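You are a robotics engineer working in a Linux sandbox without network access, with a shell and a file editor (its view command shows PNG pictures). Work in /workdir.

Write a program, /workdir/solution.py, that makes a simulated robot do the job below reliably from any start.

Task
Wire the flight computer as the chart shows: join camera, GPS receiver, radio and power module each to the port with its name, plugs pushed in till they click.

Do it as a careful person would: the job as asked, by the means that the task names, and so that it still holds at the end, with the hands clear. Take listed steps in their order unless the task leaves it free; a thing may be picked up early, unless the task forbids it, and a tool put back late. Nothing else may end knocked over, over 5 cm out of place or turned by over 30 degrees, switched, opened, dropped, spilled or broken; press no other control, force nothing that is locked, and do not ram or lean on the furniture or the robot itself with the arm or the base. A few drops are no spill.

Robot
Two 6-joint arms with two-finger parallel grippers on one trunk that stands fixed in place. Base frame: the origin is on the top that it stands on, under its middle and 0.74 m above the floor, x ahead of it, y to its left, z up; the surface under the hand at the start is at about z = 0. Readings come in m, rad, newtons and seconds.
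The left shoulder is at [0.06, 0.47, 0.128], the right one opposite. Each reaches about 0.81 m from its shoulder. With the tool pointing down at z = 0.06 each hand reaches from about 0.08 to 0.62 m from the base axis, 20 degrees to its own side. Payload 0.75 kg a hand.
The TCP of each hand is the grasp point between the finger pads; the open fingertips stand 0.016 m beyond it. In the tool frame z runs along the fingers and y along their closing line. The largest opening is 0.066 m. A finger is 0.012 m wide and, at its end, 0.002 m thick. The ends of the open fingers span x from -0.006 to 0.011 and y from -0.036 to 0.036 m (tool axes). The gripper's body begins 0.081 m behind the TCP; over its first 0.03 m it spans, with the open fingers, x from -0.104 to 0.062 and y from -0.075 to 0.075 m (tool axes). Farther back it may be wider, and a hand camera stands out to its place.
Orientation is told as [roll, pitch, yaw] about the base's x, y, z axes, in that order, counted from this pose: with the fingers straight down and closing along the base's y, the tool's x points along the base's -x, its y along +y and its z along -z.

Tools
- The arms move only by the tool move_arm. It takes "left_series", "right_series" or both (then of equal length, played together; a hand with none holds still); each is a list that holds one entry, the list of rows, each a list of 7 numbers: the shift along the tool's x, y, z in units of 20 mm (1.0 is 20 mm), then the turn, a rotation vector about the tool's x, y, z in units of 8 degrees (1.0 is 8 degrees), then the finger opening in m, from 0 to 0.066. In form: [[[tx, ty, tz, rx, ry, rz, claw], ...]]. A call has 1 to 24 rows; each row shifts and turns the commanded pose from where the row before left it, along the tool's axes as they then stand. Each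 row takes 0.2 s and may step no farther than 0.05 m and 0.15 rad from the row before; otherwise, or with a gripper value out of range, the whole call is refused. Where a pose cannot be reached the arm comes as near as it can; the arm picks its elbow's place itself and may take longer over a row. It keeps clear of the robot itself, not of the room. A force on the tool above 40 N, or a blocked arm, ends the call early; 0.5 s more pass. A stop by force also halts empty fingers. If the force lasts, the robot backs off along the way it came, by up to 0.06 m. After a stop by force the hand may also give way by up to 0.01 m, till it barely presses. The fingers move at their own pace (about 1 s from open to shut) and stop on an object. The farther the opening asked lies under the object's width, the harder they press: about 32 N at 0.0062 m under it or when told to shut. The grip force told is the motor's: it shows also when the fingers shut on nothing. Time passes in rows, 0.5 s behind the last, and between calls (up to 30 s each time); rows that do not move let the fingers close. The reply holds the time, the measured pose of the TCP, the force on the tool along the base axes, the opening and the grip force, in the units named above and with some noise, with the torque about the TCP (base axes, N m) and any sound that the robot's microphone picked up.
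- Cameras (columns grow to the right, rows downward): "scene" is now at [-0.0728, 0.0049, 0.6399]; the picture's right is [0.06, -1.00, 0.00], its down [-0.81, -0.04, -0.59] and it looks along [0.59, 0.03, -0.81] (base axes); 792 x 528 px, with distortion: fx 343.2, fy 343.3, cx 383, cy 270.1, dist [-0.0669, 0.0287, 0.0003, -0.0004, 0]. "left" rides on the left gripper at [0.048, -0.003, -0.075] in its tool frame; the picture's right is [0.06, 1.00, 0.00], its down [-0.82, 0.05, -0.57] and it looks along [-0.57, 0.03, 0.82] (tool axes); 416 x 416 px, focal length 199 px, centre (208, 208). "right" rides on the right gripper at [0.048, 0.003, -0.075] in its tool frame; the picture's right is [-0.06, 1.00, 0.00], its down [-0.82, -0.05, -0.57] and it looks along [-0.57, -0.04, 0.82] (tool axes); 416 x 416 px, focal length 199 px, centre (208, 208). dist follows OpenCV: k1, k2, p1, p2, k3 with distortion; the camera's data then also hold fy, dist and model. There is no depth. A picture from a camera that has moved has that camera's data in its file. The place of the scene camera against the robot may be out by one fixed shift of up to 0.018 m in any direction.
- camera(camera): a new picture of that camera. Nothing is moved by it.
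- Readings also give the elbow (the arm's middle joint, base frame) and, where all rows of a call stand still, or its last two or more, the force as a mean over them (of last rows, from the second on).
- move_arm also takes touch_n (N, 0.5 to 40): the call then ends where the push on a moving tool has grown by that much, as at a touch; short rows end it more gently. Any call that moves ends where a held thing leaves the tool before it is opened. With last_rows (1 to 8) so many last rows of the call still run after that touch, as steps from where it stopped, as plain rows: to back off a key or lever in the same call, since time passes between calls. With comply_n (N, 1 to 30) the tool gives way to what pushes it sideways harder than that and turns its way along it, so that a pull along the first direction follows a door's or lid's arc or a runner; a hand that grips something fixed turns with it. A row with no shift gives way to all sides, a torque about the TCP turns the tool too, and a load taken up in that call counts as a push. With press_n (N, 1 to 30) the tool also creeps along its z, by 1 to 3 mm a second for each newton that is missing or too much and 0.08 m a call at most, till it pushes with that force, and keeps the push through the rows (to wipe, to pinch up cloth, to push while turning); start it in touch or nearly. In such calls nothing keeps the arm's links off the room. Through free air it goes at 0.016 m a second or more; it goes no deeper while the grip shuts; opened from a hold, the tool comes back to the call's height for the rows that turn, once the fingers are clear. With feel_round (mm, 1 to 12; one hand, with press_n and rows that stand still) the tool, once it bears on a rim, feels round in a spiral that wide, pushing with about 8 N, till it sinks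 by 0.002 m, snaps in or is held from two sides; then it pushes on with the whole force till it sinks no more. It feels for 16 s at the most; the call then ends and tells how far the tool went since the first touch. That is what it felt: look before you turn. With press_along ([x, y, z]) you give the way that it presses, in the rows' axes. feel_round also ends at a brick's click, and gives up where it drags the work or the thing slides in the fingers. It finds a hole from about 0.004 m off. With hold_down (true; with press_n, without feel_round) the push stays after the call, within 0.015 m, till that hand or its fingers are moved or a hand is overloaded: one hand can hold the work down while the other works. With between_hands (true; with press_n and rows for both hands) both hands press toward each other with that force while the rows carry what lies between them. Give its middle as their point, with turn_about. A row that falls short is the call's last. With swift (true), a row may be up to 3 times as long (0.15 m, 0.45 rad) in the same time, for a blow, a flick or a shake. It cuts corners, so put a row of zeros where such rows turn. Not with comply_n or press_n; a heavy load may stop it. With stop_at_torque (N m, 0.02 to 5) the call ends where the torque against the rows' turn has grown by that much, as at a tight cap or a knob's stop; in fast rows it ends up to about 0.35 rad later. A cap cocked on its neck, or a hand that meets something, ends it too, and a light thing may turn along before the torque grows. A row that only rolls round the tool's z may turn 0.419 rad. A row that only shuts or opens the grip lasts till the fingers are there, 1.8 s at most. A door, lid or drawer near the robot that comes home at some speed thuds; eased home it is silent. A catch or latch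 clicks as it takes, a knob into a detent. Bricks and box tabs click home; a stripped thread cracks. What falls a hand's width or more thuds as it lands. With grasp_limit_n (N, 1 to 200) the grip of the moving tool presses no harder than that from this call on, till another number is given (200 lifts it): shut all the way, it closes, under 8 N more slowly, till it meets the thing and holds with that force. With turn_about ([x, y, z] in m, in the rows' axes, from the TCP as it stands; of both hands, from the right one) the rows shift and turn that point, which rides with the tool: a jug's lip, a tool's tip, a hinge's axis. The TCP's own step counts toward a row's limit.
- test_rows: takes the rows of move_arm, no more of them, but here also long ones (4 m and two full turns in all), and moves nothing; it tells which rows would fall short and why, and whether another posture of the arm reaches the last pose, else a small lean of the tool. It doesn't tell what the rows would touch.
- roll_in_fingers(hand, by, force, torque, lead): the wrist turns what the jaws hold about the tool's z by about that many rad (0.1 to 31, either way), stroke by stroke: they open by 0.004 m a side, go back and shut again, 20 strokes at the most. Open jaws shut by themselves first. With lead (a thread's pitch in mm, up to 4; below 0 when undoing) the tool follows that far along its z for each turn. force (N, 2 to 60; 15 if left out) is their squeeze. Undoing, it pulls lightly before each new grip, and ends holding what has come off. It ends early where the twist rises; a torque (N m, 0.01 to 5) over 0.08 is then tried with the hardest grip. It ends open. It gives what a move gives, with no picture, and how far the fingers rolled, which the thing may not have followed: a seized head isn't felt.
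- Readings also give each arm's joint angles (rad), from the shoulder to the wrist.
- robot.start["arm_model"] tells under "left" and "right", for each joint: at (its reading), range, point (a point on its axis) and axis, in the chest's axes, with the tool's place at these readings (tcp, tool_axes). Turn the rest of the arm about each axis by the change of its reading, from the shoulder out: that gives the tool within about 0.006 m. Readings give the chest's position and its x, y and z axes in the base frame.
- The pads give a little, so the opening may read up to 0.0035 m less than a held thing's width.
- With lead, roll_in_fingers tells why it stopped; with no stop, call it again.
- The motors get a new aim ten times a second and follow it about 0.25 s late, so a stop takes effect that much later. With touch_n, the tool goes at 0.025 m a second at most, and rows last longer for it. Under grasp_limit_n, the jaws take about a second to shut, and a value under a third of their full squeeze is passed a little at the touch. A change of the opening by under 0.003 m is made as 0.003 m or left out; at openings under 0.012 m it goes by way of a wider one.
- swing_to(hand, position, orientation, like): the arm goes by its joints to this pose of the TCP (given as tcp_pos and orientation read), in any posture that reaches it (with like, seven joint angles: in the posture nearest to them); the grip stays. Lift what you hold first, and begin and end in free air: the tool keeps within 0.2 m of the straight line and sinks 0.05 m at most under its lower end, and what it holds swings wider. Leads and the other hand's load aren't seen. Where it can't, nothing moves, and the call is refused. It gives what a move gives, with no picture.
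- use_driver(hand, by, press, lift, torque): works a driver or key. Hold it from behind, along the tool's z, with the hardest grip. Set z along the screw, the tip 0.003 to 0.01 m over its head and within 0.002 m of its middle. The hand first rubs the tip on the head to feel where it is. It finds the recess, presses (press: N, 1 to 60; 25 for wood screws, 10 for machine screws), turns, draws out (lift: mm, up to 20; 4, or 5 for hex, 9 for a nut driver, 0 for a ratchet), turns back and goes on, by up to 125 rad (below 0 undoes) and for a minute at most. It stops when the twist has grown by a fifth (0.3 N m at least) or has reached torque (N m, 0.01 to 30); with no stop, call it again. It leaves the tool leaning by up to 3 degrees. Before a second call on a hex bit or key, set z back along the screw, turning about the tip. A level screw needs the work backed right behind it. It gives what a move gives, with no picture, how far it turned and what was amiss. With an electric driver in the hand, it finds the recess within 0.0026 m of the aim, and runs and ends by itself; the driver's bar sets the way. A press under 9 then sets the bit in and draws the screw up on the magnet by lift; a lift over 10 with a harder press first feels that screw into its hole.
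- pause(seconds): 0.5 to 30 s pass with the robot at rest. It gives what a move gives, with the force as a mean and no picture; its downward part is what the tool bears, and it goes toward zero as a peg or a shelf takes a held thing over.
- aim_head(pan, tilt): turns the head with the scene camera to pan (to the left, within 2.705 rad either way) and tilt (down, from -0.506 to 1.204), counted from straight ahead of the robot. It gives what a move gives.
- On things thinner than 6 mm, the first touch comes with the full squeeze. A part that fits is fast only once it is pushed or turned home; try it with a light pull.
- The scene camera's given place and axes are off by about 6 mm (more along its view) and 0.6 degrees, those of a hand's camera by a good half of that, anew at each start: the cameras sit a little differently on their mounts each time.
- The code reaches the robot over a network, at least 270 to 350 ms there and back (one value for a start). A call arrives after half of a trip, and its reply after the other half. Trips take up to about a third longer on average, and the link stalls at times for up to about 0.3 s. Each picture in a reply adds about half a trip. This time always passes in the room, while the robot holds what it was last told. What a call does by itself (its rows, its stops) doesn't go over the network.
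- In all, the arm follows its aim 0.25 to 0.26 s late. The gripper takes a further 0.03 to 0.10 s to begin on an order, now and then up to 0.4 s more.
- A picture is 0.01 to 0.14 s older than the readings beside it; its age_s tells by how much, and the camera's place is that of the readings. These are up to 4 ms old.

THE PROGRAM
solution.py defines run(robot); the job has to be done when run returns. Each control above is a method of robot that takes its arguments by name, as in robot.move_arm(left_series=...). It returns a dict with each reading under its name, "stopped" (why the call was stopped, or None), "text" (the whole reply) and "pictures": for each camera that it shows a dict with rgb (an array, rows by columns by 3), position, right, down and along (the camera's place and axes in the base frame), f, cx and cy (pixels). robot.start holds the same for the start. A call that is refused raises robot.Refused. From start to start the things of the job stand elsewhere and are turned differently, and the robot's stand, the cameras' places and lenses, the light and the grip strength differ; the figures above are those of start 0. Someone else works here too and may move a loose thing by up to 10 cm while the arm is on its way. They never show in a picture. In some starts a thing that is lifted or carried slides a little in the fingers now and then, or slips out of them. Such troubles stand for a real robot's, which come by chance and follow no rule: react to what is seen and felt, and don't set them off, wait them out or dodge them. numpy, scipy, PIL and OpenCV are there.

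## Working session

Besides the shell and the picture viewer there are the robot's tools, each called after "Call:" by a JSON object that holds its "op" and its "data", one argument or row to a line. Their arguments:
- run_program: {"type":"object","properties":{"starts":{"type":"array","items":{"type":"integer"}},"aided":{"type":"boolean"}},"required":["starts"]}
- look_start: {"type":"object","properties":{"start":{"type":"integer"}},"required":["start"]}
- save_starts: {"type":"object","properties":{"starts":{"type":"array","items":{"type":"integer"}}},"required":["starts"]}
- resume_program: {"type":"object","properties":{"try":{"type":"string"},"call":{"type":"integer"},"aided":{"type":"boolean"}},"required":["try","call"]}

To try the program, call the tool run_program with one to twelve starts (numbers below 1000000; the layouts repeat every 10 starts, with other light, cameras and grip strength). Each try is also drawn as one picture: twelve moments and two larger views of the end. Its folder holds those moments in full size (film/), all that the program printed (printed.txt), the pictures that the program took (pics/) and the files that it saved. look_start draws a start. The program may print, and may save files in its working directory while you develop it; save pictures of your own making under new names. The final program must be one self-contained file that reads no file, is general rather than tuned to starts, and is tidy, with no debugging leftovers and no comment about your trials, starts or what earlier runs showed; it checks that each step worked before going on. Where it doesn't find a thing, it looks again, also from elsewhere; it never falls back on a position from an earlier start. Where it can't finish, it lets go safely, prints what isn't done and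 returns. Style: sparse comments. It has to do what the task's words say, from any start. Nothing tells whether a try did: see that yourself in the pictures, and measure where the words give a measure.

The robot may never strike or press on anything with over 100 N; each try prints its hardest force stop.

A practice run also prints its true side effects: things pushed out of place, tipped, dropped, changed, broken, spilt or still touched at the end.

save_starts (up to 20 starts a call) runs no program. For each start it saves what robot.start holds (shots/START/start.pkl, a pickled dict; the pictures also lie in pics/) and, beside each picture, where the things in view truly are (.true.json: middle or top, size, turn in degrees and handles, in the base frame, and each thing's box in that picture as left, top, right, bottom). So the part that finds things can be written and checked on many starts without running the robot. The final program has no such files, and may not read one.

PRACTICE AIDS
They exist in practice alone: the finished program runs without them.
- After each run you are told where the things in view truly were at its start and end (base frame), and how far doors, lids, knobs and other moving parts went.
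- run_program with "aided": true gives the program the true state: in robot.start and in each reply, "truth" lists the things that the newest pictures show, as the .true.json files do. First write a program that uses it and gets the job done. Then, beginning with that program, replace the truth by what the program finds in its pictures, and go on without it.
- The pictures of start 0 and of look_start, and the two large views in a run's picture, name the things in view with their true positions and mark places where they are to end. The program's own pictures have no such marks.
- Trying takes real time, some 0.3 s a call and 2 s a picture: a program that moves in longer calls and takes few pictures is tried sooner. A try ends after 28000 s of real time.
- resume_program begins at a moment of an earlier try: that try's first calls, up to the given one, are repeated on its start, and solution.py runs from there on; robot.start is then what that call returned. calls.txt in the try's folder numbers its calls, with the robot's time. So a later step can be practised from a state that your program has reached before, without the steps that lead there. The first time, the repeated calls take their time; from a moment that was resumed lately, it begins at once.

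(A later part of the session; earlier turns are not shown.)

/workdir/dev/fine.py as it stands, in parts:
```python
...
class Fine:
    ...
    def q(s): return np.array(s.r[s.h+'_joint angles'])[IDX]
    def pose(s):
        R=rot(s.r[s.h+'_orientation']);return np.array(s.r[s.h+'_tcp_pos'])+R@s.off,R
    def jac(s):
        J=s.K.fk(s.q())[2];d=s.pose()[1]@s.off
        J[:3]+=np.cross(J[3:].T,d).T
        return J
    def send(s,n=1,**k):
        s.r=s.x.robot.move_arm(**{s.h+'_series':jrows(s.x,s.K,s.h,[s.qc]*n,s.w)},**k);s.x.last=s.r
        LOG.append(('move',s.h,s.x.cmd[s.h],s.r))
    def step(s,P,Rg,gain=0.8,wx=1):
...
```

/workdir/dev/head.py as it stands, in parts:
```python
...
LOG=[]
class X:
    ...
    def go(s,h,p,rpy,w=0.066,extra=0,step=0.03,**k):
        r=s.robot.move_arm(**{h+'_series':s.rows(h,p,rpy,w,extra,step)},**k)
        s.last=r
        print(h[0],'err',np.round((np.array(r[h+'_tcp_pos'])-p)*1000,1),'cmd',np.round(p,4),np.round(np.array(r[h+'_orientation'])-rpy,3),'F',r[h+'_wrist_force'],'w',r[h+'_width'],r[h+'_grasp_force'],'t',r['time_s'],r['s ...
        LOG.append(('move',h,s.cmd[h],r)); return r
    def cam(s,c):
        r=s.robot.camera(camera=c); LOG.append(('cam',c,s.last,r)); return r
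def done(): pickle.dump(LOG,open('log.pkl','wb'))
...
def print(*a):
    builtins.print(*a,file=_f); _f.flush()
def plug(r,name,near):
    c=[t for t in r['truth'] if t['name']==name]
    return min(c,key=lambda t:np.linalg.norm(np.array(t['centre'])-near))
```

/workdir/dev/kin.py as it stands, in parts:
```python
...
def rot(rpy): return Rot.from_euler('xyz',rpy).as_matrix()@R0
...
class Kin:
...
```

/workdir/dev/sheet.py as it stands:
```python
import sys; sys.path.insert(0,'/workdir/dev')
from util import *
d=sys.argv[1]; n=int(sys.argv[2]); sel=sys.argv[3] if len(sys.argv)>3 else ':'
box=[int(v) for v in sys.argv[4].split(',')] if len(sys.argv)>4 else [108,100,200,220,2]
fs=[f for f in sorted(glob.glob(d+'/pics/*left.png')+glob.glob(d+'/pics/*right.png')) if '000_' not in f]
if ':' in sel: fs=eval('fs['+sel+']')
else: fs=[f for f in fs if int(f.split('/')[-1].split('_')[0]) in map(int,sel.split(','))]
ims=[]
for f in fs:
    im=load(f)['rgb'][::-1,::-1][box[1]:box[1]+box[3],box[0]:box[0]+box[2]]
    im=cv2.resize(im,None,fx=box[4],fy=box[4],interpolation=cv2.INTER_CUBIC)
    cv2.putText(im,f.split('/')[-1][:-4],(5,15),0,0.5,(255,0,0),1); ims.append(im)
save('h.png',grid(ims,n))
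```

```bash
cd /workdir; cat > tr.sh <<'EOF'
d=${1:-$(ls -d runs/* | tail -1)}
cat $d/trace.txt | tr -s ' ' | sed "s/\[ /[/g; s/\. / /g; s/'name': //; s/'size': [^]]*], //; s/'centre': //"
EOF
sh tr.sh; python3 dev/sheet.py $(ls -d runs/* | tail -1) 5 : 138,100,140,190,2
```

```text
r err [0.7 1.2 1.1] cmd [0.2 -0.4 0.2] [0 0 -0.] F [3.3, 0.2, 2.8] w 0.0659 0.1 t 2.3 
l err [-0.9 -0.1 6 ] cmd [0.3 -0 0.1] [-0 -0 0.] F [-0.1, 0.8, 2.3] w 0.04 0.1 t 4.4 
l err [0.1 -1.3 6.7] cmd [0.3 -0 0 ] [-0 -0 0.] F [0.9, -0.4, 2.2] w 0.04 0.1 t 5.9 
l err [0.3 -1.6 7 ] cmd [0.3 -0 0 ] [-0 -0 -0.] F [0.0, 0.2, 5.0] w 0.04 0.1 t 8.0 
l err [0.3 -1.5 2 ] cmd [0.3 -0 0 ] [-0 -0 -0.] F [0.0, 2.7, 1.5] w 0.0398 0.0 t 9.0 
l err [-0.4 3.8 -15.3] cmd [0.3 -0 0.1] [0 0 -0.] F [1.4, -1.7, -4.4] w 0.0197 31.4 t 12.5 
l err [0.7 0.7 4.9] cmd [0.3 -0 0 ] [-0 -0 0.] F [-2.9, 5.7, 0.2] w 0.0197 32.5 t 13.7 
{'black plug', [0.322, -0.029, 0.031], 'yaw': -90.0, 'tilt': 90, 'foot_top_z': [0.024, 0.037]}
settled 11 [-3.9 -0.4 8.2]
settled 6 [-1.7 -0 8.1]
{'black plug', [0.332, -0.03, 0.036], 'yaw': -90.0, 'tilt': 90, 'foot_top_z': [0.03, 0.042]}
2 [0.9 0.8 7.2] qc-q [-11.8 -3.6 -0.6 -4.7 -3.2 -0.2] [0.16, -4.14, 0.99] [0.16, 0.15, 0.1] 
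4 [0.8 0.7 7.2] qc-q [-26.3 -4.5 -3.2 -15.7 -6.4 -2.3] [-2.64, -3.46, -0.04] [0.14, 0.17, 0.14] 
6 [0.8 0.6 7.5] qc-q [-39.8 -5.3 -7.8 -21.7 -7.5 -6.3] [-5.32, -2.97, -1.06] [0.1, 0.27, 0.15] 
8 [0.7 0.3 8.1] qc-q [-54.3 -6.1 -10.4 -28.7 -10.6 -9.4] [-11.49, 6.62, -3.13] [-0.2, 0.25, 0.12] 
{'black plug', [0.334, -0.03, 0.036], 'yaw': -90.0, 'tilt': 90, 'foot_top_z': [0.029, 0.042]}
10 [0.7 -0.2 8.2] qc-q [-68.8 -6.9 -12.9 -33.7 -11.8 -14.4] [-11.82, -0.68, 0.17] [0.19, 0.35, 0.28] 
12 [0.7 -0.4 8.2] qc-q [-81.3 -7.7 -15.5 -45.7 -13.9 -14.5] [-13.69, 2.31, -1.96] [0.14, 0.38, 0.23] 
14 [0.7 -0.7 8.4] qc-q [-95.8 -8.5 -18.1 -54.7 -17 -16.5] [-17.61, 4.53, -3.01] [0.11, 0.54, 0.25] 
16 [0.7 -1 8.6] qc-q [-109.3 -9.4 -20.7 -62.7 -20.2 -18.5] [-19.91, 4.32, -3.34] [0.11, 0.61, 0.28] 
{'black plug', [0.335, -0.031, 0.036], 'yaw': -90.0, 'tilt': 91, 'foot_top_z': [0.029, 0.043]}
18 [0.7 -1.3 8.9] qc-q [-123.8 -10.2 -23.3 -71.7 -23.3 -18.6] [-23.23, 7.4, -4.82] [0.08, 0.67, 0.34] 
20 [0.7 -1.9 9.3] qc-q [-138.3 -11 -26.8 -78.7 -24.5 -18.6] [-25.93, 10.24, -6.12] [0.21, -0.01, 0.04] ['stops so far: 1', 'stopped in row 3 (left hand): the arm was blocked; the commanded pose is now the measured one']
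22 [0.8 -2.1 9.3] qc-q [-150.8 -11.8 -29.4 -90.7 -25.6 -18.7] [-0.88, -3.15, 0.18] [0.11, 0.07, 0.05] ['stops so far: 1']
24 [0.8 -2.3 9.4] qc-q [-165.3 -12.6 -34 -93.7 -25.7 -25.7] [-3.34, -3.62, 1.1] [0.14, 0.18, 0.17] ['stops so far: 1']
{'black plug', [0.334, -0.032, 0.036], 'yaw': -90.0, 'tilt': 92, 'foot_top_z': [0.029, 0.043]}
```

View /workdir/v/h.png

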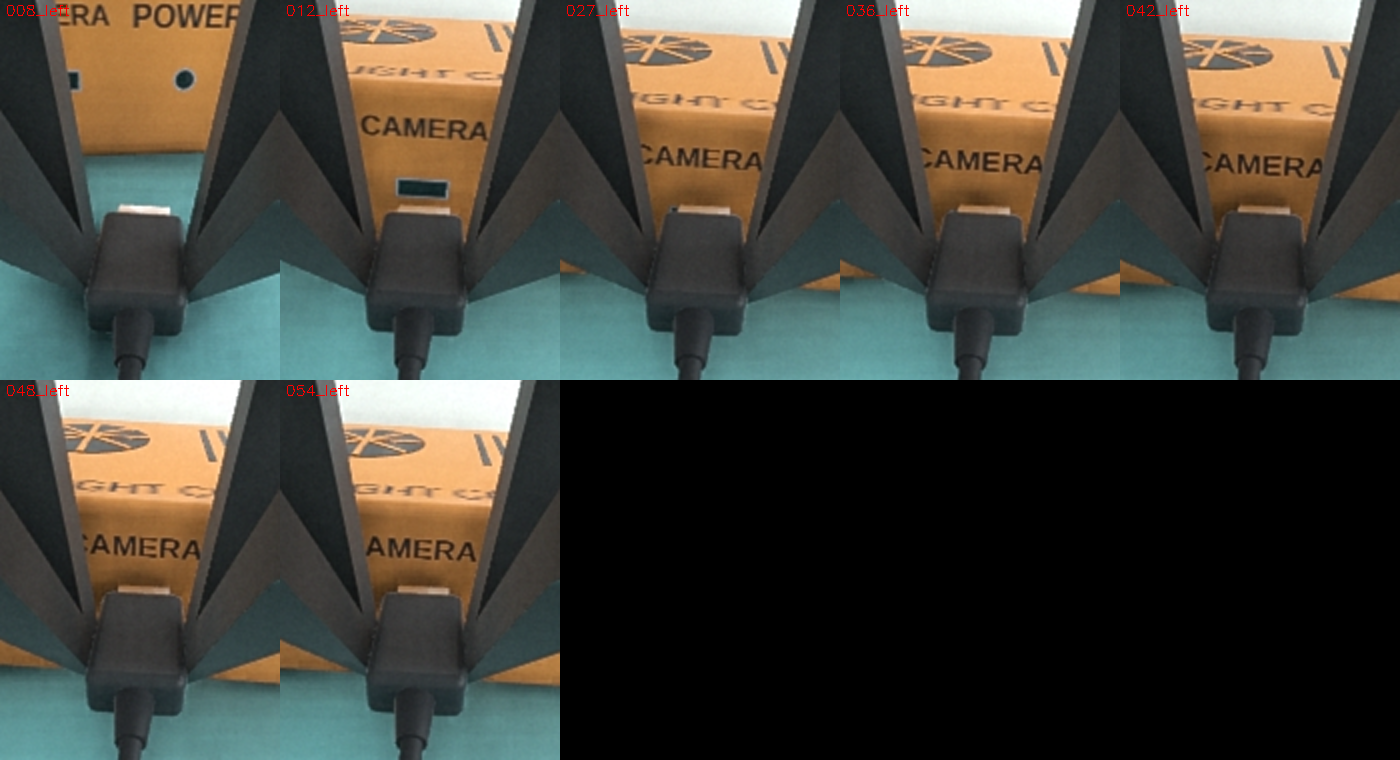

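```bash
cd /workdir; (cat dev/head.py dev/kin.py dev/fine.py) > solution.py; cat >> solution.py <<'EOF'
KP=np.array([80,85,80,30,35,15.])
def extra(r): return [l for l in r['text'].split('\n') if not l.startswith(('left','right','chest','head','time'))] or ''
def run(robot):
    np.set_printoptions(precision=1,suppress=True,linewidth=200)
    x=X(robot); LOG.append(('start',None,None,robot.start))
    x.go('right',[0.25,-0.40,0.2],[0,0,0])
    h='left';T=-0.35;K=Kin(robot.start,h)
    t=plug(robot.start,'black plug',[.291,-.049,0]);yaw=np.radians(t['yaw']+90);d=np.array([np.cos(yaw),np.sin(yaw),0])
    p=np.array(t['centre'])-0.002*d
    o=[0,T,yaw]
    x.go(h,[p[0],p[1],0.10],o,0.04)
    x.go(h,[p[0],p[1],0.04],o,0.04)
    x.go(h,[p[0],p[1],0.013],o,0.04,step=0.005)
    x.go(h,[p[0],p[1],0.018],o,0.04)
    r=robot.move_arm(left_series=[[[0,0,0,0,0,0,0.0]]])
    x.go(h,[p[0],p[1],0.06],o,0.0)
    x.go(h,[0.32,-0.03,0.04],[0,T,-0.017],0.0);r=x.cam(h);t=plug(r,'black plug',[.32,-.03,.03]);print(t)
    Rg=rot([0,T,-0.017]);f=Fine(x,K,h,0.0)
    f.off=Rg.T@(np.array(t['centre'])+[.0255,0,0]-x.last[h+'_tcp_pos'])
    port=np.array([.3603,-.030,.028])
    def settle(P,tol,n=20):
        for k in range(n):
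            e=f.pose()[0]-P
            if np.linalg.norm(e*[.4,1,1])<tol:break
            f.step(P,Rg,0.7,0.4)
        print('settled',k,(f.pose()[0]-port)*1000)
    P=port+[-.004,0,0];settle(P,.0007)
    P=port+[-.0015,0,0];settle(P,.0005);r=x.cam(h);print(plug(r,'black plug',port))
    q0=f.qc.copy();qm=f.q();J=f.jac();u=J[0]/KP
    for F in list(range(1,18,1))+[10,5,0]:
        f.qc=q0+u*F+np.linalg.solve(J,np.eye(6)[0])*max(f.pose()[0][0]-P[0],0);f.send(3)
        print(F,(f.pose()[0]-port)*1000,'qc-q',(f.qc-f.q())*1000,f.r.get(h+'_mean force'),f.r[h+'_ft_torque'],extra(f.r))
        if F in(4,8,16): r=x.cam(h);print(plug(r,'black plug',port))
    r=x.cam(h);print(plug(r,'black plug',port))
    qb=f.qc.copy()
    for j in range(6):
        for a in (1,2,0,-1,-2,0):
            f.qc=qb+np.eye(6)[j]*a*[.02,.025,.02,.03,.03,.04][j];f.send(5);LOG.append(('id',j,f.qc.copy(),f.r))
    f.w=0.035;f.send();r=x.cam(h);print(plug(r,'black plug',port))
    done()
EOF
```

```text
(no output)
```

Call:
{"op": "run_program", "data": {
  "starts": [0],
  "aided": true
}}

```text
start 0: the program ran to its end; ended at 127 s after 81 calls; force stops 0; side effects: none; picture: runs/012_start0/film.png
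truly, at the start (base frame, m): black lead middle [0.191, 0.035, 0.003]; black plug middle [0.315, 0.079, 0.006], turned -101.0 degrees; black plug middle [0.291, -0.049, 0.006], turned -101.0 degrees; white lead middle [0.156, 0.192, 0.003]; white plug middle [0.286, 0.189, 0.006], turned -121.0 degrees; white plug middle [0.218, 0.078, 0.006], turned -121.0 degrees; white lead middle [0.148, -0.039, 0.004]; white plug middle [0.267, 0.017, 0.006], turned -95.0 degrees; white plug middle [0.255, -0.113, 0.006], turned -95.0 degrees; red lead middle [0.132, -0.22, 0.003]; red plug middle [0.249, -0.161, 0.006], turned -93.0 degrees; red plug middle [0.243, -0.291, 0.006], turned -93.0 degrees; wiring chart middle [0.587, -0.077, 0.133], turned -88.0 degrees; parts bin middle [0.47, 0.36, 0.03], turned -90.0 degrees; parts bin middle [0.47, -0.46, 0.03], turned -90.0 degrees
truly, at the end (base frame, m): black lead middle [0.217, 0.034, 0.007]; black plug middle [0.314, 0.08, 0.006], turned -102.0 degrees; black plug middle [0.342, -0.028, 0.028], turned -90.0 degrees; white lead middle [0.156, 0.192, 0.003]; white plug middle [0.286, 0.189, 0.006], turned -121.0 degrees; white plug middle [0.218, 0.078, 0.006], turned -121.0 degrees; white lead middle [0.148, -0.039, 0.004]; white plug middle [0.267, 0.017, 0.006], turned -95.0 degrees; white plug middle [0.255, -0.113, 0.006], turned -95.0 degrees; red lead middle [0.132, -0.22, 0.003]; red plug middle [0.249, -0.161, 0.006], turned -93.0 degrees; red plug middle [0.243, -0.291, 0.006], turned -93.0 degrees; wiring chart middle [0.587, -0.077, 0.133], turned -88.0 degrees; parts bin middle [0.47, -0.46, 0.03], turned -90.0 degrees; parts bin middle [0.47, -0.61, 0.03], turned -90.0 degrees; parts bin middle [0.47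, 0.36, 0.03], turned -90.0 degrees
```

```bash
cd /workdir; sh tr.sh | tail -n +8; python3 dev/sheet.py $(ls -d runs/* | tail -1) 7 : 138,100,140,190,2
```

```text
{'black plug', [0.323, -0.03, 0.031], 'yaw': -90.0, 'tilt': 90, 'foot_top_z': [0.025, 0.037]}
settled 4 [-3.2 0.3 -0.1]
settled 5 [-1.1 0.3 -0.2]
{'black plug', [0.333, -0.029, 0.028], 'yaw': -90.0, 'tilt': 90, 'foot_top_z': [0.022, 0.034]}
1 [-0.5 0.6 -0.1] qc-q [-2.7 -4.7 -6.7 1.7 -0.8 -2 ] [-0.24, -0.08, -0.81] [-0.01, 0.04, 0.05] 
2 [0.1 0.7 1.1] qc-q [-10.1 -4.2 -5.8 -4 -4.9 2.7] [-3.42, 5.6, -3.57] [-0.16, 0.01, -0.09] 
3 [0.4 0.2 1.1] qc-q [-17.4 -3.7 -8.8 -9.8 -3 1.4] [-2.03, -2.13, -1.46] [0.17, 0.17, 0.13] 
4 [0.4 0.2 1.2] qc-q [-24.1 -3.7 -11 -15.6 -4.3 -1.2] [-5.32, 2.1, -2.27] [0.0, 0.23, 0.04] 
{'black plug', [0.335, -0.029, 0.03], 'yaw': -90.0, 'tilt': 91, 'foot_top_z': [0.023, 0.036]}
5 [0.4 0.2 1.1] qc-q [-30.4 -4.1 -12.4 -20.6 -5.8 -1.2] [-6.48, 2.29, -1.46] [0.06, 0.18, 0.1] 
6 [0.5 0.2 1.2] qc-q [-36.7 -4.6 -13.7 -24.6 -7.3 -3.2] [-8.78, 4.91, -3.24] [-0.08, 0.25, 0.03] 
7 [0.6 0.2 1.2] qc-q [-44.9 -5 -15.1 -28.5 -8.8 -5.2] [-11.24, 7.67, -4.22] [-0.12, 0.36, 0.09] 
8 [0.6 0.2 1.2] qc-q [-51.4 -5.2 -16.8 -31.4 -11.3 -5.4] [-12.11, 9.09, -4.4] [-0.16, 0.29, 0.03] 
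{'black plug', [0.335, -0.029, 0.03], 'yaw': -90.0, 'tilt': 91, 'foot_top_z': [0.023, 0.036]}
9 [0.6 0.3 1.3] qc-q [-57.7 -7.6 -18.2 -35.4 -12.8 -8.5] [-11.85, 6.74, -5.6] [0.17, 0.51, 0.16] 
10 [0.8 0.3 1.3] qc-q [-66 -8.1 -19.5 -39.4 -14.3 -8.5] [-13.3, 5.79, -3.11] [0.06, 0.35, 0.16] 
11 [0.8 0.2 1.2] qc-q [-72.5 -8.3 -23.2 -42.3 -15.7 -10.7] [-14.17, 2.68, -1.73] [0.2, 0.45, 0.2] 
12 [2.5 0.9 1.4] qc-q [-76.8 -8.7 -24.7 -42.2 -16.2 -6.8] [-16.83, 10.51, -5.48] [0.06, 0.51, 0.14] 
13 [4.5 0.9 1.6] qc-q [-84.1 -9.5 -21.9 -47.5 -21.6 -3.5] [-18.4, 14.92, -8.63] [-0.05, 0.46, 0.07] 
14 [5.1 0.8 1.5] qc-q [-92.8 -8.9 -27.8 -52.7 -21.8 -11.9] [-18.13, 8.82, -5.14] [0.22, 0.56, 0.29] 
15 [9.5 0.9 2.3] qc-q [-93.9 -8.6 -30.6 -52.5 -14 -15 ] [-19.25, 10.36, -6.65] [-0.07, 0.46, 0.2] ['heard: snap']
16 [9.5 0.7 2.4] qc-q [-107.8 -7.4 -33.3 -57.8 -23.7 -20.5] [-26.0, 19.95, -8.58] [0.03, 0.33, 0.11] 
{'black plug', [0.344, -0.028, 0.03], 'yaw': -90.0, 'tilt': 90, 'foot_top_z': [0.024, 0.036]}
17 [9.5 0.6 2.4] qc-q [-114.2 -9.7 -32.8 -63.7 -26.2 -20.6] [-25.57, 15.17, -5.02] [0.18, 0.42, 0.27] 
10 [9.5 0.7 2.4] qc-q [-70.4 -6.6 -20.5 -23.9 -19.6 -17.9] [-16.83, 14.37, -4.85] [-0.03, 0.12, 0.11] 
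5 [9.5 0.8 2.3] qc-q [-36.1 -4.4 -11.8 -6.1 -12 -12 ] [-10.12, 9.51, 2.39] [-0.01, -0.19, 0.09] 
0 [9.2 0.8 2 ] qc-q [-2.9 -2.2 -5.2 16.7 -4.5 -11.2] [-0.82, 1.01, 3.78] [0.11, -0.15, 0.03] 
{'black plug', [0.343, -0.028, 0.03], 'yaw': -90.0, 'tilt': 89, 'foot_top_z': [0.024, 0.037]}
{'black plug', [0.342, -0.028, 0.028], 'yaw': -90.0, 'tilt': 95, 'foot_top_z': [0.02, 0.036]}
```

View /workdir/v/h.png

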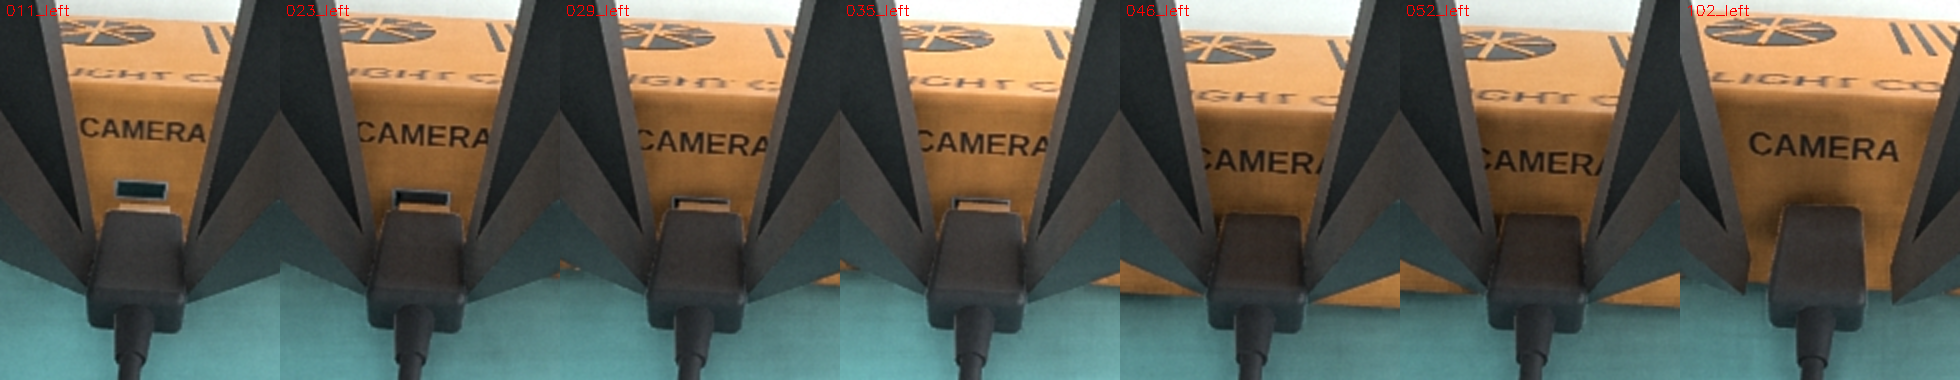

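```bash
cd /workdir; ls; ls runs; cat dev/util.py dev/head.py dev/kin.py dev/fine.py; cat tr.sh
```

```text
dev
pics
runs
shots
solution.py
start0
tr.sh
v
002_start0
003_start0
004_start0
005_start0
006_start0
007_start0
008_start0
009_start0
010_start0
011_start0
012_start0
import numpy as np, cv2, json, pickle, glob
from scipy.spatial.transform import Rotation as Rot
def load(f):
    d=json.load(open(f[:-4]+'.json')); d['rgb']=cv2.imread(f)[:,:,::-1].copy()
    for k in('position','right','down','along','dist'):
        if k in d: d[k]=np.array(d[k],float)
    return d
def proj(pic,P):
    P=np.asarray(P,float); R=np.array([pic['right'],pic['down'],pic['along']])
    c=(P-pic['position'])@R.T; x=c[...,0]/c[...,2]; y=c[...,1]/c[...,2]
    if 'dist' in pic:
        k1,k2,p1,p2,k3=pic['dist'][:5]; r=x*x+y*y; g=1+r*(k1+r*(k2+r*k3))
        x,y=x*g+2*p1*x*y+p2*(r+2*x*x), y*g+p1*(r+2*y*y)+2*p2*x*y
    return np.stack([pic['cx']+pic['f']*x,pic['cy']+pic.get('fy',pic['f'])*y],-1)
def ortho(pic,z,x0,x1,y0,y1,res):
    X,Y=np.meshgrid(np.arange(x1,x0,-res),np.arange(y1,y0,-res),indexing='ij')
    uv=proj(pic,np.stack([X,Y,X*0+z],-1)).astype(np.float32)
    return cv2.remap(pic['rgb'],uv[...,0],uv[...,1],cv2.INTER_CUBIC)
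def save(f,im): cv2.imwrite('/workdir/v/'+f,np.ascontiguousarray(im[...,::-1]) if im.ndim==3 else im)
def grid(ims,n):
    ims=list(ims)
    h=max(i.shape[0] for i in ims); w=max(i.shape[1] for i in ims)
    ims=[np.pad(i if i.ndim==3 else np.dstack([i]*3),((0,h-i.shape[0]),(0,w-i.shape[1]),(0,0))) for i in ims]
    while len(ims)%n: ims.append(np.zeros_like(ims[0]))
    return np.vstack([np.hstack(ims[k:k+n]) for k in range(0,len(ims),n)])
import numpy as np, pickle, time
from scipy.spatial.transform import Rotation as Rot
R0=np.diag([-1.,1,-1])
def rot(rpy): return Rot.from_euler('xyz',rpy).as_matrix()@R0
LOG=[]
class X:
    def __init__(s,robot):
        s.robot=robot; s.last=robot.start
        s.cmd={h:(np.array(robot.start[h+'_tcp_pos']),rot(robot.start[h+'_orientation'])) for h in('left','right')}
    def rows(s,h,p,rpy,w,extra=0,step=0.03):
        p0,Ra=s.cmd[h]; Rb=rot(rpy); p=np.array(p,float)
        rv=Rot.from_matrix(Ra.T@Rb).as_rotvec()
        n=max(1,int(np.ceil(max(np.linalg.norm(p-p0)/step,np.linalg.norm(rv)/0.12))))
        out=[];R=Ra
        for i in range(n):
            out.append([*(R.T@(p-p0)/n/0.02),*(rv/n/np.radians(8)),w]); R=R@Rot.from_rotvec(rv/n).as_matrix()
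        s.cmd[h]=(p,Rb)
        return [[[float(x) for x in r] for r in out]+[[0,0,0,0,0,0,w]]*extra]
    def go(s,h,p,rpy,w=0.066,extra=0,step=0.03,**k):
        r=s.robot.move_arm(**{h+'_series':s.rows(h,p,rpy,w,extra,step)},**k)
        s.last=r
        print(h[0],'err',np.round((np.array(r[h+'_tcp_pos'])-p)*1000,1),'cmd',np.round(p,4),np.round(np.array(r[h+'_orientation'])-rpy,3),'F',r[h+'_wrist_force'],'w',r[h+'_width'],r[h+'_grasp_force'],'t',r['time_s'],r['stopped'] or '',[l for l in r['text'].split('\n') if not l.startswith(('left','right','chest','head','time'))] or '')
        LOG.append(('move',h,s.cmd[h],r)); return r
    def cam(s,c):
        r=s.robot.camera(camera=c); LOG.append(('cam',c,s.last,r)); return r
def done(): pickle.dump(LOG,open('log.pkl','wb'))
import builtins
_f=open('trace.txt','w')
def print(*a):
    builtins.print(*a,file=_f); _f.flush()
def plug(r,name,near):
    c=[t for t in r['truth'] if t['name']==name]
    return min(c,key=lambda t:np.linalg.norm(np.array(t['centre'])-near))
import numpy as np, pickle
from scipy.spatial.transform import Rotation as Rot
R0=np.diag([-1.,1,-1])
def rot(rpy): return Rot.from_euler('xyz',rpy).as_matrix()@R0
IDX=[0,1,3,4,5,6]
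class Kin:
    def __init__(s,start,h):
        m=start['arm_model'][h];c=np.array(start['chest position'])
        s.at=np.array(m['at'])[IDX];s.pt=np.array(m['point'])[IDX]+c;s.ax=np.array(m['axis'])[IDX];s.ax/=np.linalg.norm(s.ax,axis=1)[:,None]
        s.p=np.array(m['tcp'])+c;s.R=Rot.from_matrix(np.array(m['tool_axes']).T).as_matrix()
    def fk(s,q):
        R=np.eye(3);t=np.zeros(3);P=[];A=[]
        for a,p,d in zip(s.ax,s.pt,q-s.at):
            P.append(R@p+t);A.append(R@a)
            Q=Rot.from_rotvec(a*d).as_matrix();t=R@(p-Q@p)+t;R=R@Q
        p=R@s.p+t;A=np.array(A)
        return p,R@s.R,np.vstack([np.cross(A,p-np.array(P)).T,A.T])
    def ik(s,p,R,q):
        q=np.array(q,float)
        for _ in range(20):
            a,B,J=s.fk(q);e=np.r_[p-a,Rot.from_matrix(R@B.T).as_rotvec()]
            q+=np.linalg.solve(J,e)
            if abs(e).max()<1e-7:break
        return q
def jrows(x,K,h,qs,w):
    p0,Ra=x.cmd[h];out=[]
    for q in qs:
        p,R,_=K.fk(q)
        out.append([float(v) for v in(*(Ra.T@(p-p0)/0.02),*(Rot.from_matrix(Ra.T@R).as_rotvec()/np.radians(8)),w)])
        p0,Ra=p,R
    x.cmd[h]=(p0,Ra)
    return [out]
def meas(K,h,r):
    return K.ik(np.array(r[h+'_tcp_pos']),rot(r[h+'_orientation']),np.array(r[h+'_joint angles'])[IDX])
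BAND=np.array([2.5,12,3.5,1.5,1.5,0.5])/1000
class Fine:
    def __init__(s,x,K,h,w):
        s.x,s.K,s.h,s.w=x,K,h,w;s.r=x.last
        s.qc=K.ik(*x.cmd[h],s.q());s.side=np.clip((s.qc-s.q())/BAND,-1,1);s.off=np.zeros(3)
    def q(s): return np.array(s.r[s.h+'_joint angles'])[IDX]
    def pose(s):
        R=rot(s.r[s.h+'_orientation']);return np.array(s.r[s.h+'_tcp_pos'])+R@s.off,R
    def jac(s):
        J=s.K.fk(s.q())[2];d=s.pose()[1]@s.off
        J[:3]+=np.cross(J[3:].T,d).T
        return J
    def send(s,n=1,**k):
        s.r=s.x.robot.move_arm(**{s.h+'_series':jrows(s.x,s.K,s.h,[s.qc]*n,s.w)},**k);s.x.last=s.r
        LOG.append(('move',s.h,s.x.cmd[s.h],s.r))
    def step(s,P,Rg,gain=0.8,wx=1):
        p,R=s.pose();e=np.r_[P-p,Rot.from_matrix(Rg@R.T).as_rotvec()];J=s.jac()
        W=np.array([wx,1,1,.03,.03,.03])
        dq=np.linalg.solve(J,e)
        use=np.ones(6,bool)
        if abs(dq[1])<0.014: use[1]=False
        for _ in range(2):
            A=J[:,use]*W[:,None];dq=np.zeros(6)
            dq[use]=np.linalg.solve(A.T@A+1e-4*np.eye(use.sum()),A.T@(e*W))
        lever=np.linalg.norm(J*W[:,None],axis=0)
        side=np.where(abs(dq)*lever>0.00012,np.sign(dq),s.side)
        if not use[1]: side[1]=0
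        s.qc=s.qc+gain*dq+(side-s.side)*BAND;s.side=side
        s.send();return e,dq
d=${1:-$(ls -d runs/* | tail -1)}
cat $d/trace.txt | tr -s ' ' | sed "s/\[ /[/g; s/\. / /g; s/'name': //; s/'size': [^]]*], //; s/'centre': //"
```

```bash
cd /workdir; sed -n '/^def run/,$p' solution.py; cat dev/sheet.py; cat dev/plot.py | head -40; cat runs/012_start0/trace.txt | tail -80
```

```text
def run(robot):
    np.set_printoptions(precision=1,suppress=True,linewidth=200)
    x=X(robot); LOG.append(('start',None,None,robot.start))
    x.go('right',[0.25,-0.40,0.2],[0,0,0])
    h='left';T=-0.35;K=Kin(robot.start,h)
    t=plug(robot.start,'black plug',[.291,-.049,0]);yaw=np.radians(t['yaw']+90);d=np.array([np.cos(yaw),np.sin(yaw),0])
    p=np.array(t['centre'])-0.002*d
    o=[0,T,yaw]
    x.go(h,[p[0],p[1],0.10],o,0.04)
    x.go(h,[p[0],p[1],0.04],o,0.04)
    x.go(h,[p[0],p[1],0.013],o,0.04,step=0.005)
    x.go(h,[p[0],p[1],0.018],o,0.04)
    r=robot.move_arm(left_series=[[[0,0,0,0,0,0,0.0]]])
    x.go(h,[p[0],p[1],0.06],o,0.0)
    x.go(h,[0.32,-0.03,0.04],[0,T,-0.017],0.0);r=x.cam(h);t=plug(r,'black plug',[.32,-.03,.03]);print(t)
    Rg=rot([0,T,-0.017]);f=Fine(x,K,h,0.0)
    f.off=Rg.T@(np.array(t['centre'])+[.0255,0,0]-x.last[h+'_tcp_pos'])
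    port=np.array([.3603,-.030,.028])
    def settle(P,tol,n=20):
        for k in range(n):
            e=f.pose()[0]-P
            if np.linalg.norm(e*[.4,1,1])<tol:break
            f.step(P,Rg,0.7,0.4)
        print('settled',k,(f.pose()[0]-port)*1000)
    P=port+[-.004,0,0];settle(P,.0007)
    P=port+[-.0015,0,0];settle(P,.0005);r=x.cam(h);print(plug(r,'black plug',port))
    q0=f.qc.copy();qm=f.q();J=f.jac();u=J[0]/KP
    for F in list(range(1,18,1))+[10,5,0]:
        f.qc=q0+u*F+np.linalg.solve(J,np.eye(6)[0])*max(f.pose()[0][0]-P[0],0);f.send(3)
        print(F,(f.pose()[0]-port)*1000,'qc-q',(f.qc-f.q())*1000,f.r.get(h+'_mean force'),f.r[h+'_ft_torque'],extra(f.r))
        if F in(4,8,16): r=x.cam(h);print(plug(r,'black plug',port))
    r=x.cam(h);print(plug(r,'black plug',port))
    qb=f.qc.copy()
    for j in range(6):
        for a in (1,2,0,-1,-2,0):
            f.qc=qb+np.eye(6)[j]*a*[.02,.025,.02,.03,.03,.04][j];f.send(5);LOG.append(('id',j,f.qc.copy(),f.r))
    f.w=0.035;f.send();r=x.cam(h);print(plug(r,'black plug',port))
    done()
import sys; sys.path.insert(0,'/workdir/dev')
from util import *
d=sys.argv[1]; n=int(sys.argv[2]); sel=sys.argv[3] if len(sys.argv)>3 else ':'
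box=[int(v) for v in sys.argv[4].split(',')] if len(sys.argv)>4 else [108,100,200,220,2]
fs=[f for f in sorted(glob.glob(d+'/pics/*left.png')+glob.glob(d+'/pics/*right.png')) if '000_' not in f]
if ':' in sel: fs=eval('fs['+sel+']')
else: fs=[f for f in fs if int(f.split('/')[-1].split('_')[0]) in map(int,sel.split(','))]
ims=[]
for f in fs:
    im=load(f)['rgb'][::-1,::-1][box[1]:box[1]+box[3],box[0]:box[0]+box[2]]
    im=cv2.resize(im,None,fx=box[4],fy=box[4],interpolation=cv2.INTER_CUBIC)
    cv2.putText(im,f.split('/')[-1][:-4],(5,15),0,0.5,(255,0,0),1); ims.append(im)
save('h.png',grid(ims,n))
import numpy as np, cv2
COL=[(220,0,0),(0,150,0),(0,0,220),(200,140,0),(160,0,160),(0,160,160),(0,0,0)]
def plot(series,title='',w=600,h=330,line=True):
    im=np.full((h,w,3),255,np.uint8)
    xs=np.concatenate([np.asarray(s[0],float) for s in series]);ys=np.concatenate([np.asarray(s[1],float) for s in series])
    x0,x1,y0,y1=np.nanmin(xs),np.nanmax(xs),np.nanmin(ys),np.nanmax(ys);x1+=1e-9;y1+=1e-9
    f=lambda x,y:(int(45+(x-x0)/(x1-x0)*(w-60)),int(h-25-(y-y0)/(y1-y0)*(h-45)))
    def ticks(a,b):
        s=10**np.floor(np.log10((b-a)/3));s*=[1,2,5,10][int(np.searchsorted([2.5,5,9],(b-a)/3/s))]
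        return np.arange(np.ceil(a/s)*s,b,s)
    for t in ticks(x0,x1): cv2.line(im,f(t,y0),f(t,y1),(225,)*3);cv2.putText(im,'%.4g'%round(t,9),(f(t,y0)[0]-10,h-8),0,.4,(0,0,0))
    for t in ticks(y0,y1): cv2.line(im,f(x0,t),f(x1,t),(225,)*3);cv2.putText(im,'%.4g'%round(t,9),(2,f(x0,t)[1]+4),0,.4,(0,0,0))
    for k,s in enumerate(series):
        p=[f(a,b) for a,b in zip(*s[:2]) if np.isfinite(a+b)]
        for q in p: cv2.circle(im,q,2,COL[k%7],-1)
        if line: cv2.polylines(im,[np.array(p)],False,COL[k%7],1,cv2.LINE_AA)
    cv2.putText(im,title,(50,14),0,.5,(0,0,0))
    return im
r err [0.8 1.4 1.2] cmd [ 0.2 -0.4  0.2] [ 0.  0. -0.] F [3.3, 0.3, 2.8] w 0.0659 0.1 t 2.4  
l err [-1.3 -0.2  6.8] cmd [ 0.3 -0.   0.1] [-0. -0.  0.] F [0.4, -0.3, 2.8] w 0.04 0.1 t 4.4  
l err [-0.6 -1.6  7. ] cmd [ 0.3 -0.   0. ] [-0. -0.  0.] F [0.6, -0.7, 2.5] w 0.04 0.0 t 5.9  
l err [-0.4 -1.4  7.5] cmd [ 0.3 -0.   0. ] [-0. -0.  0.] F [0.8, 0.1, 2.6] w 0.04 0.1 t 8.0  
l err [-0.5 -0.6  2.2] cmd [ 0.3 -0.   0. ] [-0. -0.  0.] F [-0.9, 5.2, 0.7] w 0.04 0.0 t 9.1  
l err [ -1.    3.6 -15.6] cmd [ 0.3 -0.   0.1] [ 0.  0. -0.] F [0.8, -2.5, -3.2] w 0.0199 32.5 t 11.8  
l err [0.6 0.6 5.5] cmd [ 0.3 -0.   0. ] [-0. -0. -0.] F [-1.3, 3.2, 1.2] w 0.0199 31.7 t 13.1  
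{'name': 'black plug', 'centre': [0.323, -0.03, 0.031], 'size': [0.021, 0.012, 0.051], 'yaw': -90.0, 'tilt': 90, 'foot_top_z': [0.025, 0.037]}
settled 4 [-3.2  0.3 -0.1]
settled 5 [-1.1  0.3 -0.2]
{'name': 'black plug', 'centre': [0.333, -0.029, 0.028], 'size': [0.021, 0.012, 0.051], 'yaw': -90.0, 'tilt': 90, 'foot_top_z': [0.022, 0.034]}
1 [-0.5  0.6 -0.1] qc-q [-2.7 -4.7 -6.7  1.7 -0.8 -2. ] [-0.24, -0.08, -0.81] [-0.01, 0.04, 0.05] 
2 [0.1 0.7 1.1] qc-q [-10.1  -4.2  -5.8  -4.   -4.9   2.7] [-3.42, 5.6, -3.57] [-0.16, 0.01, -0.09] 
3 [0.4 0.2 1.1] qc-q [-17.4  -3.7  -8.8  -9.8  -3.    1.4] [-2.03, -2.13, -1.46] [0.17, 0.17, 0.13] 
4 [0.4 0.2 1.2] qc-q [-24.1  -3.7 -11.  -15.6  -4.3  -1.2] [-5.32, 2.1, -2.27] [0.0, 0.23, 0.04] 
{'name': 'black plug', 'centre': [0.335, -0.029, 0.03], 'size': [0.021, 0.012, 0.051], 'yaw': -90.0, 'tilt': 91, 'foot_top_z': [0.023, 0.036]}
5 [0.4 0.2 1.1] qc-q [-30.4  -4.1 -12.4 -20.6  -5.8  -1.2] [-6.48, 2.29, -1.46] [0.06, 0.18, 0.1] 
6 [0.5 0.2 1.2] qc-q [-36.7  -4.6 -13.7 -24.6  -7.3  -3.2] [-8.78, 4.91, -3.24] [-0.08, 0.25, 0.03] 
7 [0.6 0.2 1.2] qc-q [-44.9  -5.  -15.1 -28.5  -8.8  -5.2] [-11.24, 7.67, -4.22] [-0.12, 0.36, 0.09] 
8 [0.6 0.2 1.2] qc-q [-51.4  -5.2 -16.8 -31.4 -11.3  -5.4] [-12.11, 9.09, -4.4] [-0.16, 0.29, 0.03] 
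{'name': 'black plug', 'centre': [0.335, -0.029, 0.03], 'size': [0.021, 0.012, 0.051], 'yaw': -90.0, 'tilt': 91, 'foot_top_z': [0.023, 0.036]}
9 [0.6 0.3 1.3] qc-q [-57.7  -7.6 -18.2 -35.4 -12.8  -8.5] [-11.85, 6.74, -5.6] [0.17, 0.51, 0.16] 
10 [0.8 0.3 1.3] qc-q [-66.   -8.1 -19.5 -39.4 -14.3  -8.5] [-13.3, 5.79, -3.11] [0.06, 0.35, 0.16] 
11 [0.8 0.2 1.2] qc-q [-72.5  -8.3 -23.2 -42.3 -15.7 -10.7] [-14.17, 2.68, -1.73] [0.2, 0.45, 0.2] 
12 [2.5 0.9 1.4] qc-q [-76.8  -8.7 -24.7 -42.2 -16.2  -6.8] [-16.83, 10.51, -5.48] [0.06, 0.51, 0.14] 
13 [4.5 0.9 1.6] qc-q [-84.1  -9.5 -21.9 -47.5 -21.6  -3.5] [-18.4, 14.92, -8.63] [-0.05, 0.46, 0.07] 
14 [5.1 0.8 1.5] qc-q [-92.8  -8.9 -27.8 -52.7 -21.8 -11.9] [-18.13, 8.82, -5.14] [0.22, 0.56, 0.29] 
15 [9.5 0.9 2.3] qc-q [-93.9  -8.6 -30.6 -52.5 -14.  -15. ] [-19.25, 10.36, -6.65] [-0.07, 0.46, 0.2] ['heard: snap']
16 [9.5 0.7 2.4] qc-q [-107.8   -7.4  -33.3  -57.8  -23.7  -20.5] [-26.0, 19.95, -8.58] [0.03, 0.33, 0.11] 
{'name': 'black plug', 'centre': [0.344, -0.028, 0.03], 'size': [0.021, 0.012, 0.051], 'yaw': -90.0, 'tilt': 90, 'foot_top_z': [0.024, 0.036]}
17 [9.5 0.6 2.4] qc-q [-114.2   -9.7  -32.8  -63.7  -26.2  -20.6] [-25.57, 15.17, -5.02] [0.18, 0.42, 0.27] 
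10 [9.5 0.7 2.4] qc-q [-70.4  -6.6 -20.5 -23.9 -19.6 -17.9] [-16.83, 14.37, -4.85] [-0.03, 0.12, 0.11] 
5 [9.5 0.8 2.3] qc-q [-36.1  -4.4 -11.8  -6.1 -12.  -12. ] [-10.12, 9.51, 2.39] [-0.01, -0.19, 0.09] 
0 [9.2 0.8 2. ] qc-q [ -2.9  -2.2  -5.2  16.7  -4.5 -11.2] [-0.82, 1.01, 3.78] [0.11, -0.15, 0.03] 
{'name': 'black plug', 'centre': [0.343, -0.028, 0.03], 'size': [0.021, 0.012, 0.051], 'yaw': -90.0, 'tilt': 89, 'foot_top_z': [0.024, 0.037]}
{'name': 'black plug', 'centre': [0.342, -0.028, 0.028], 'size': [0.021, 0.012, 0.051], 'yaw': -90.0, 'tilt': 95, 'foot_top_z': [0.02, 0.036]}
```

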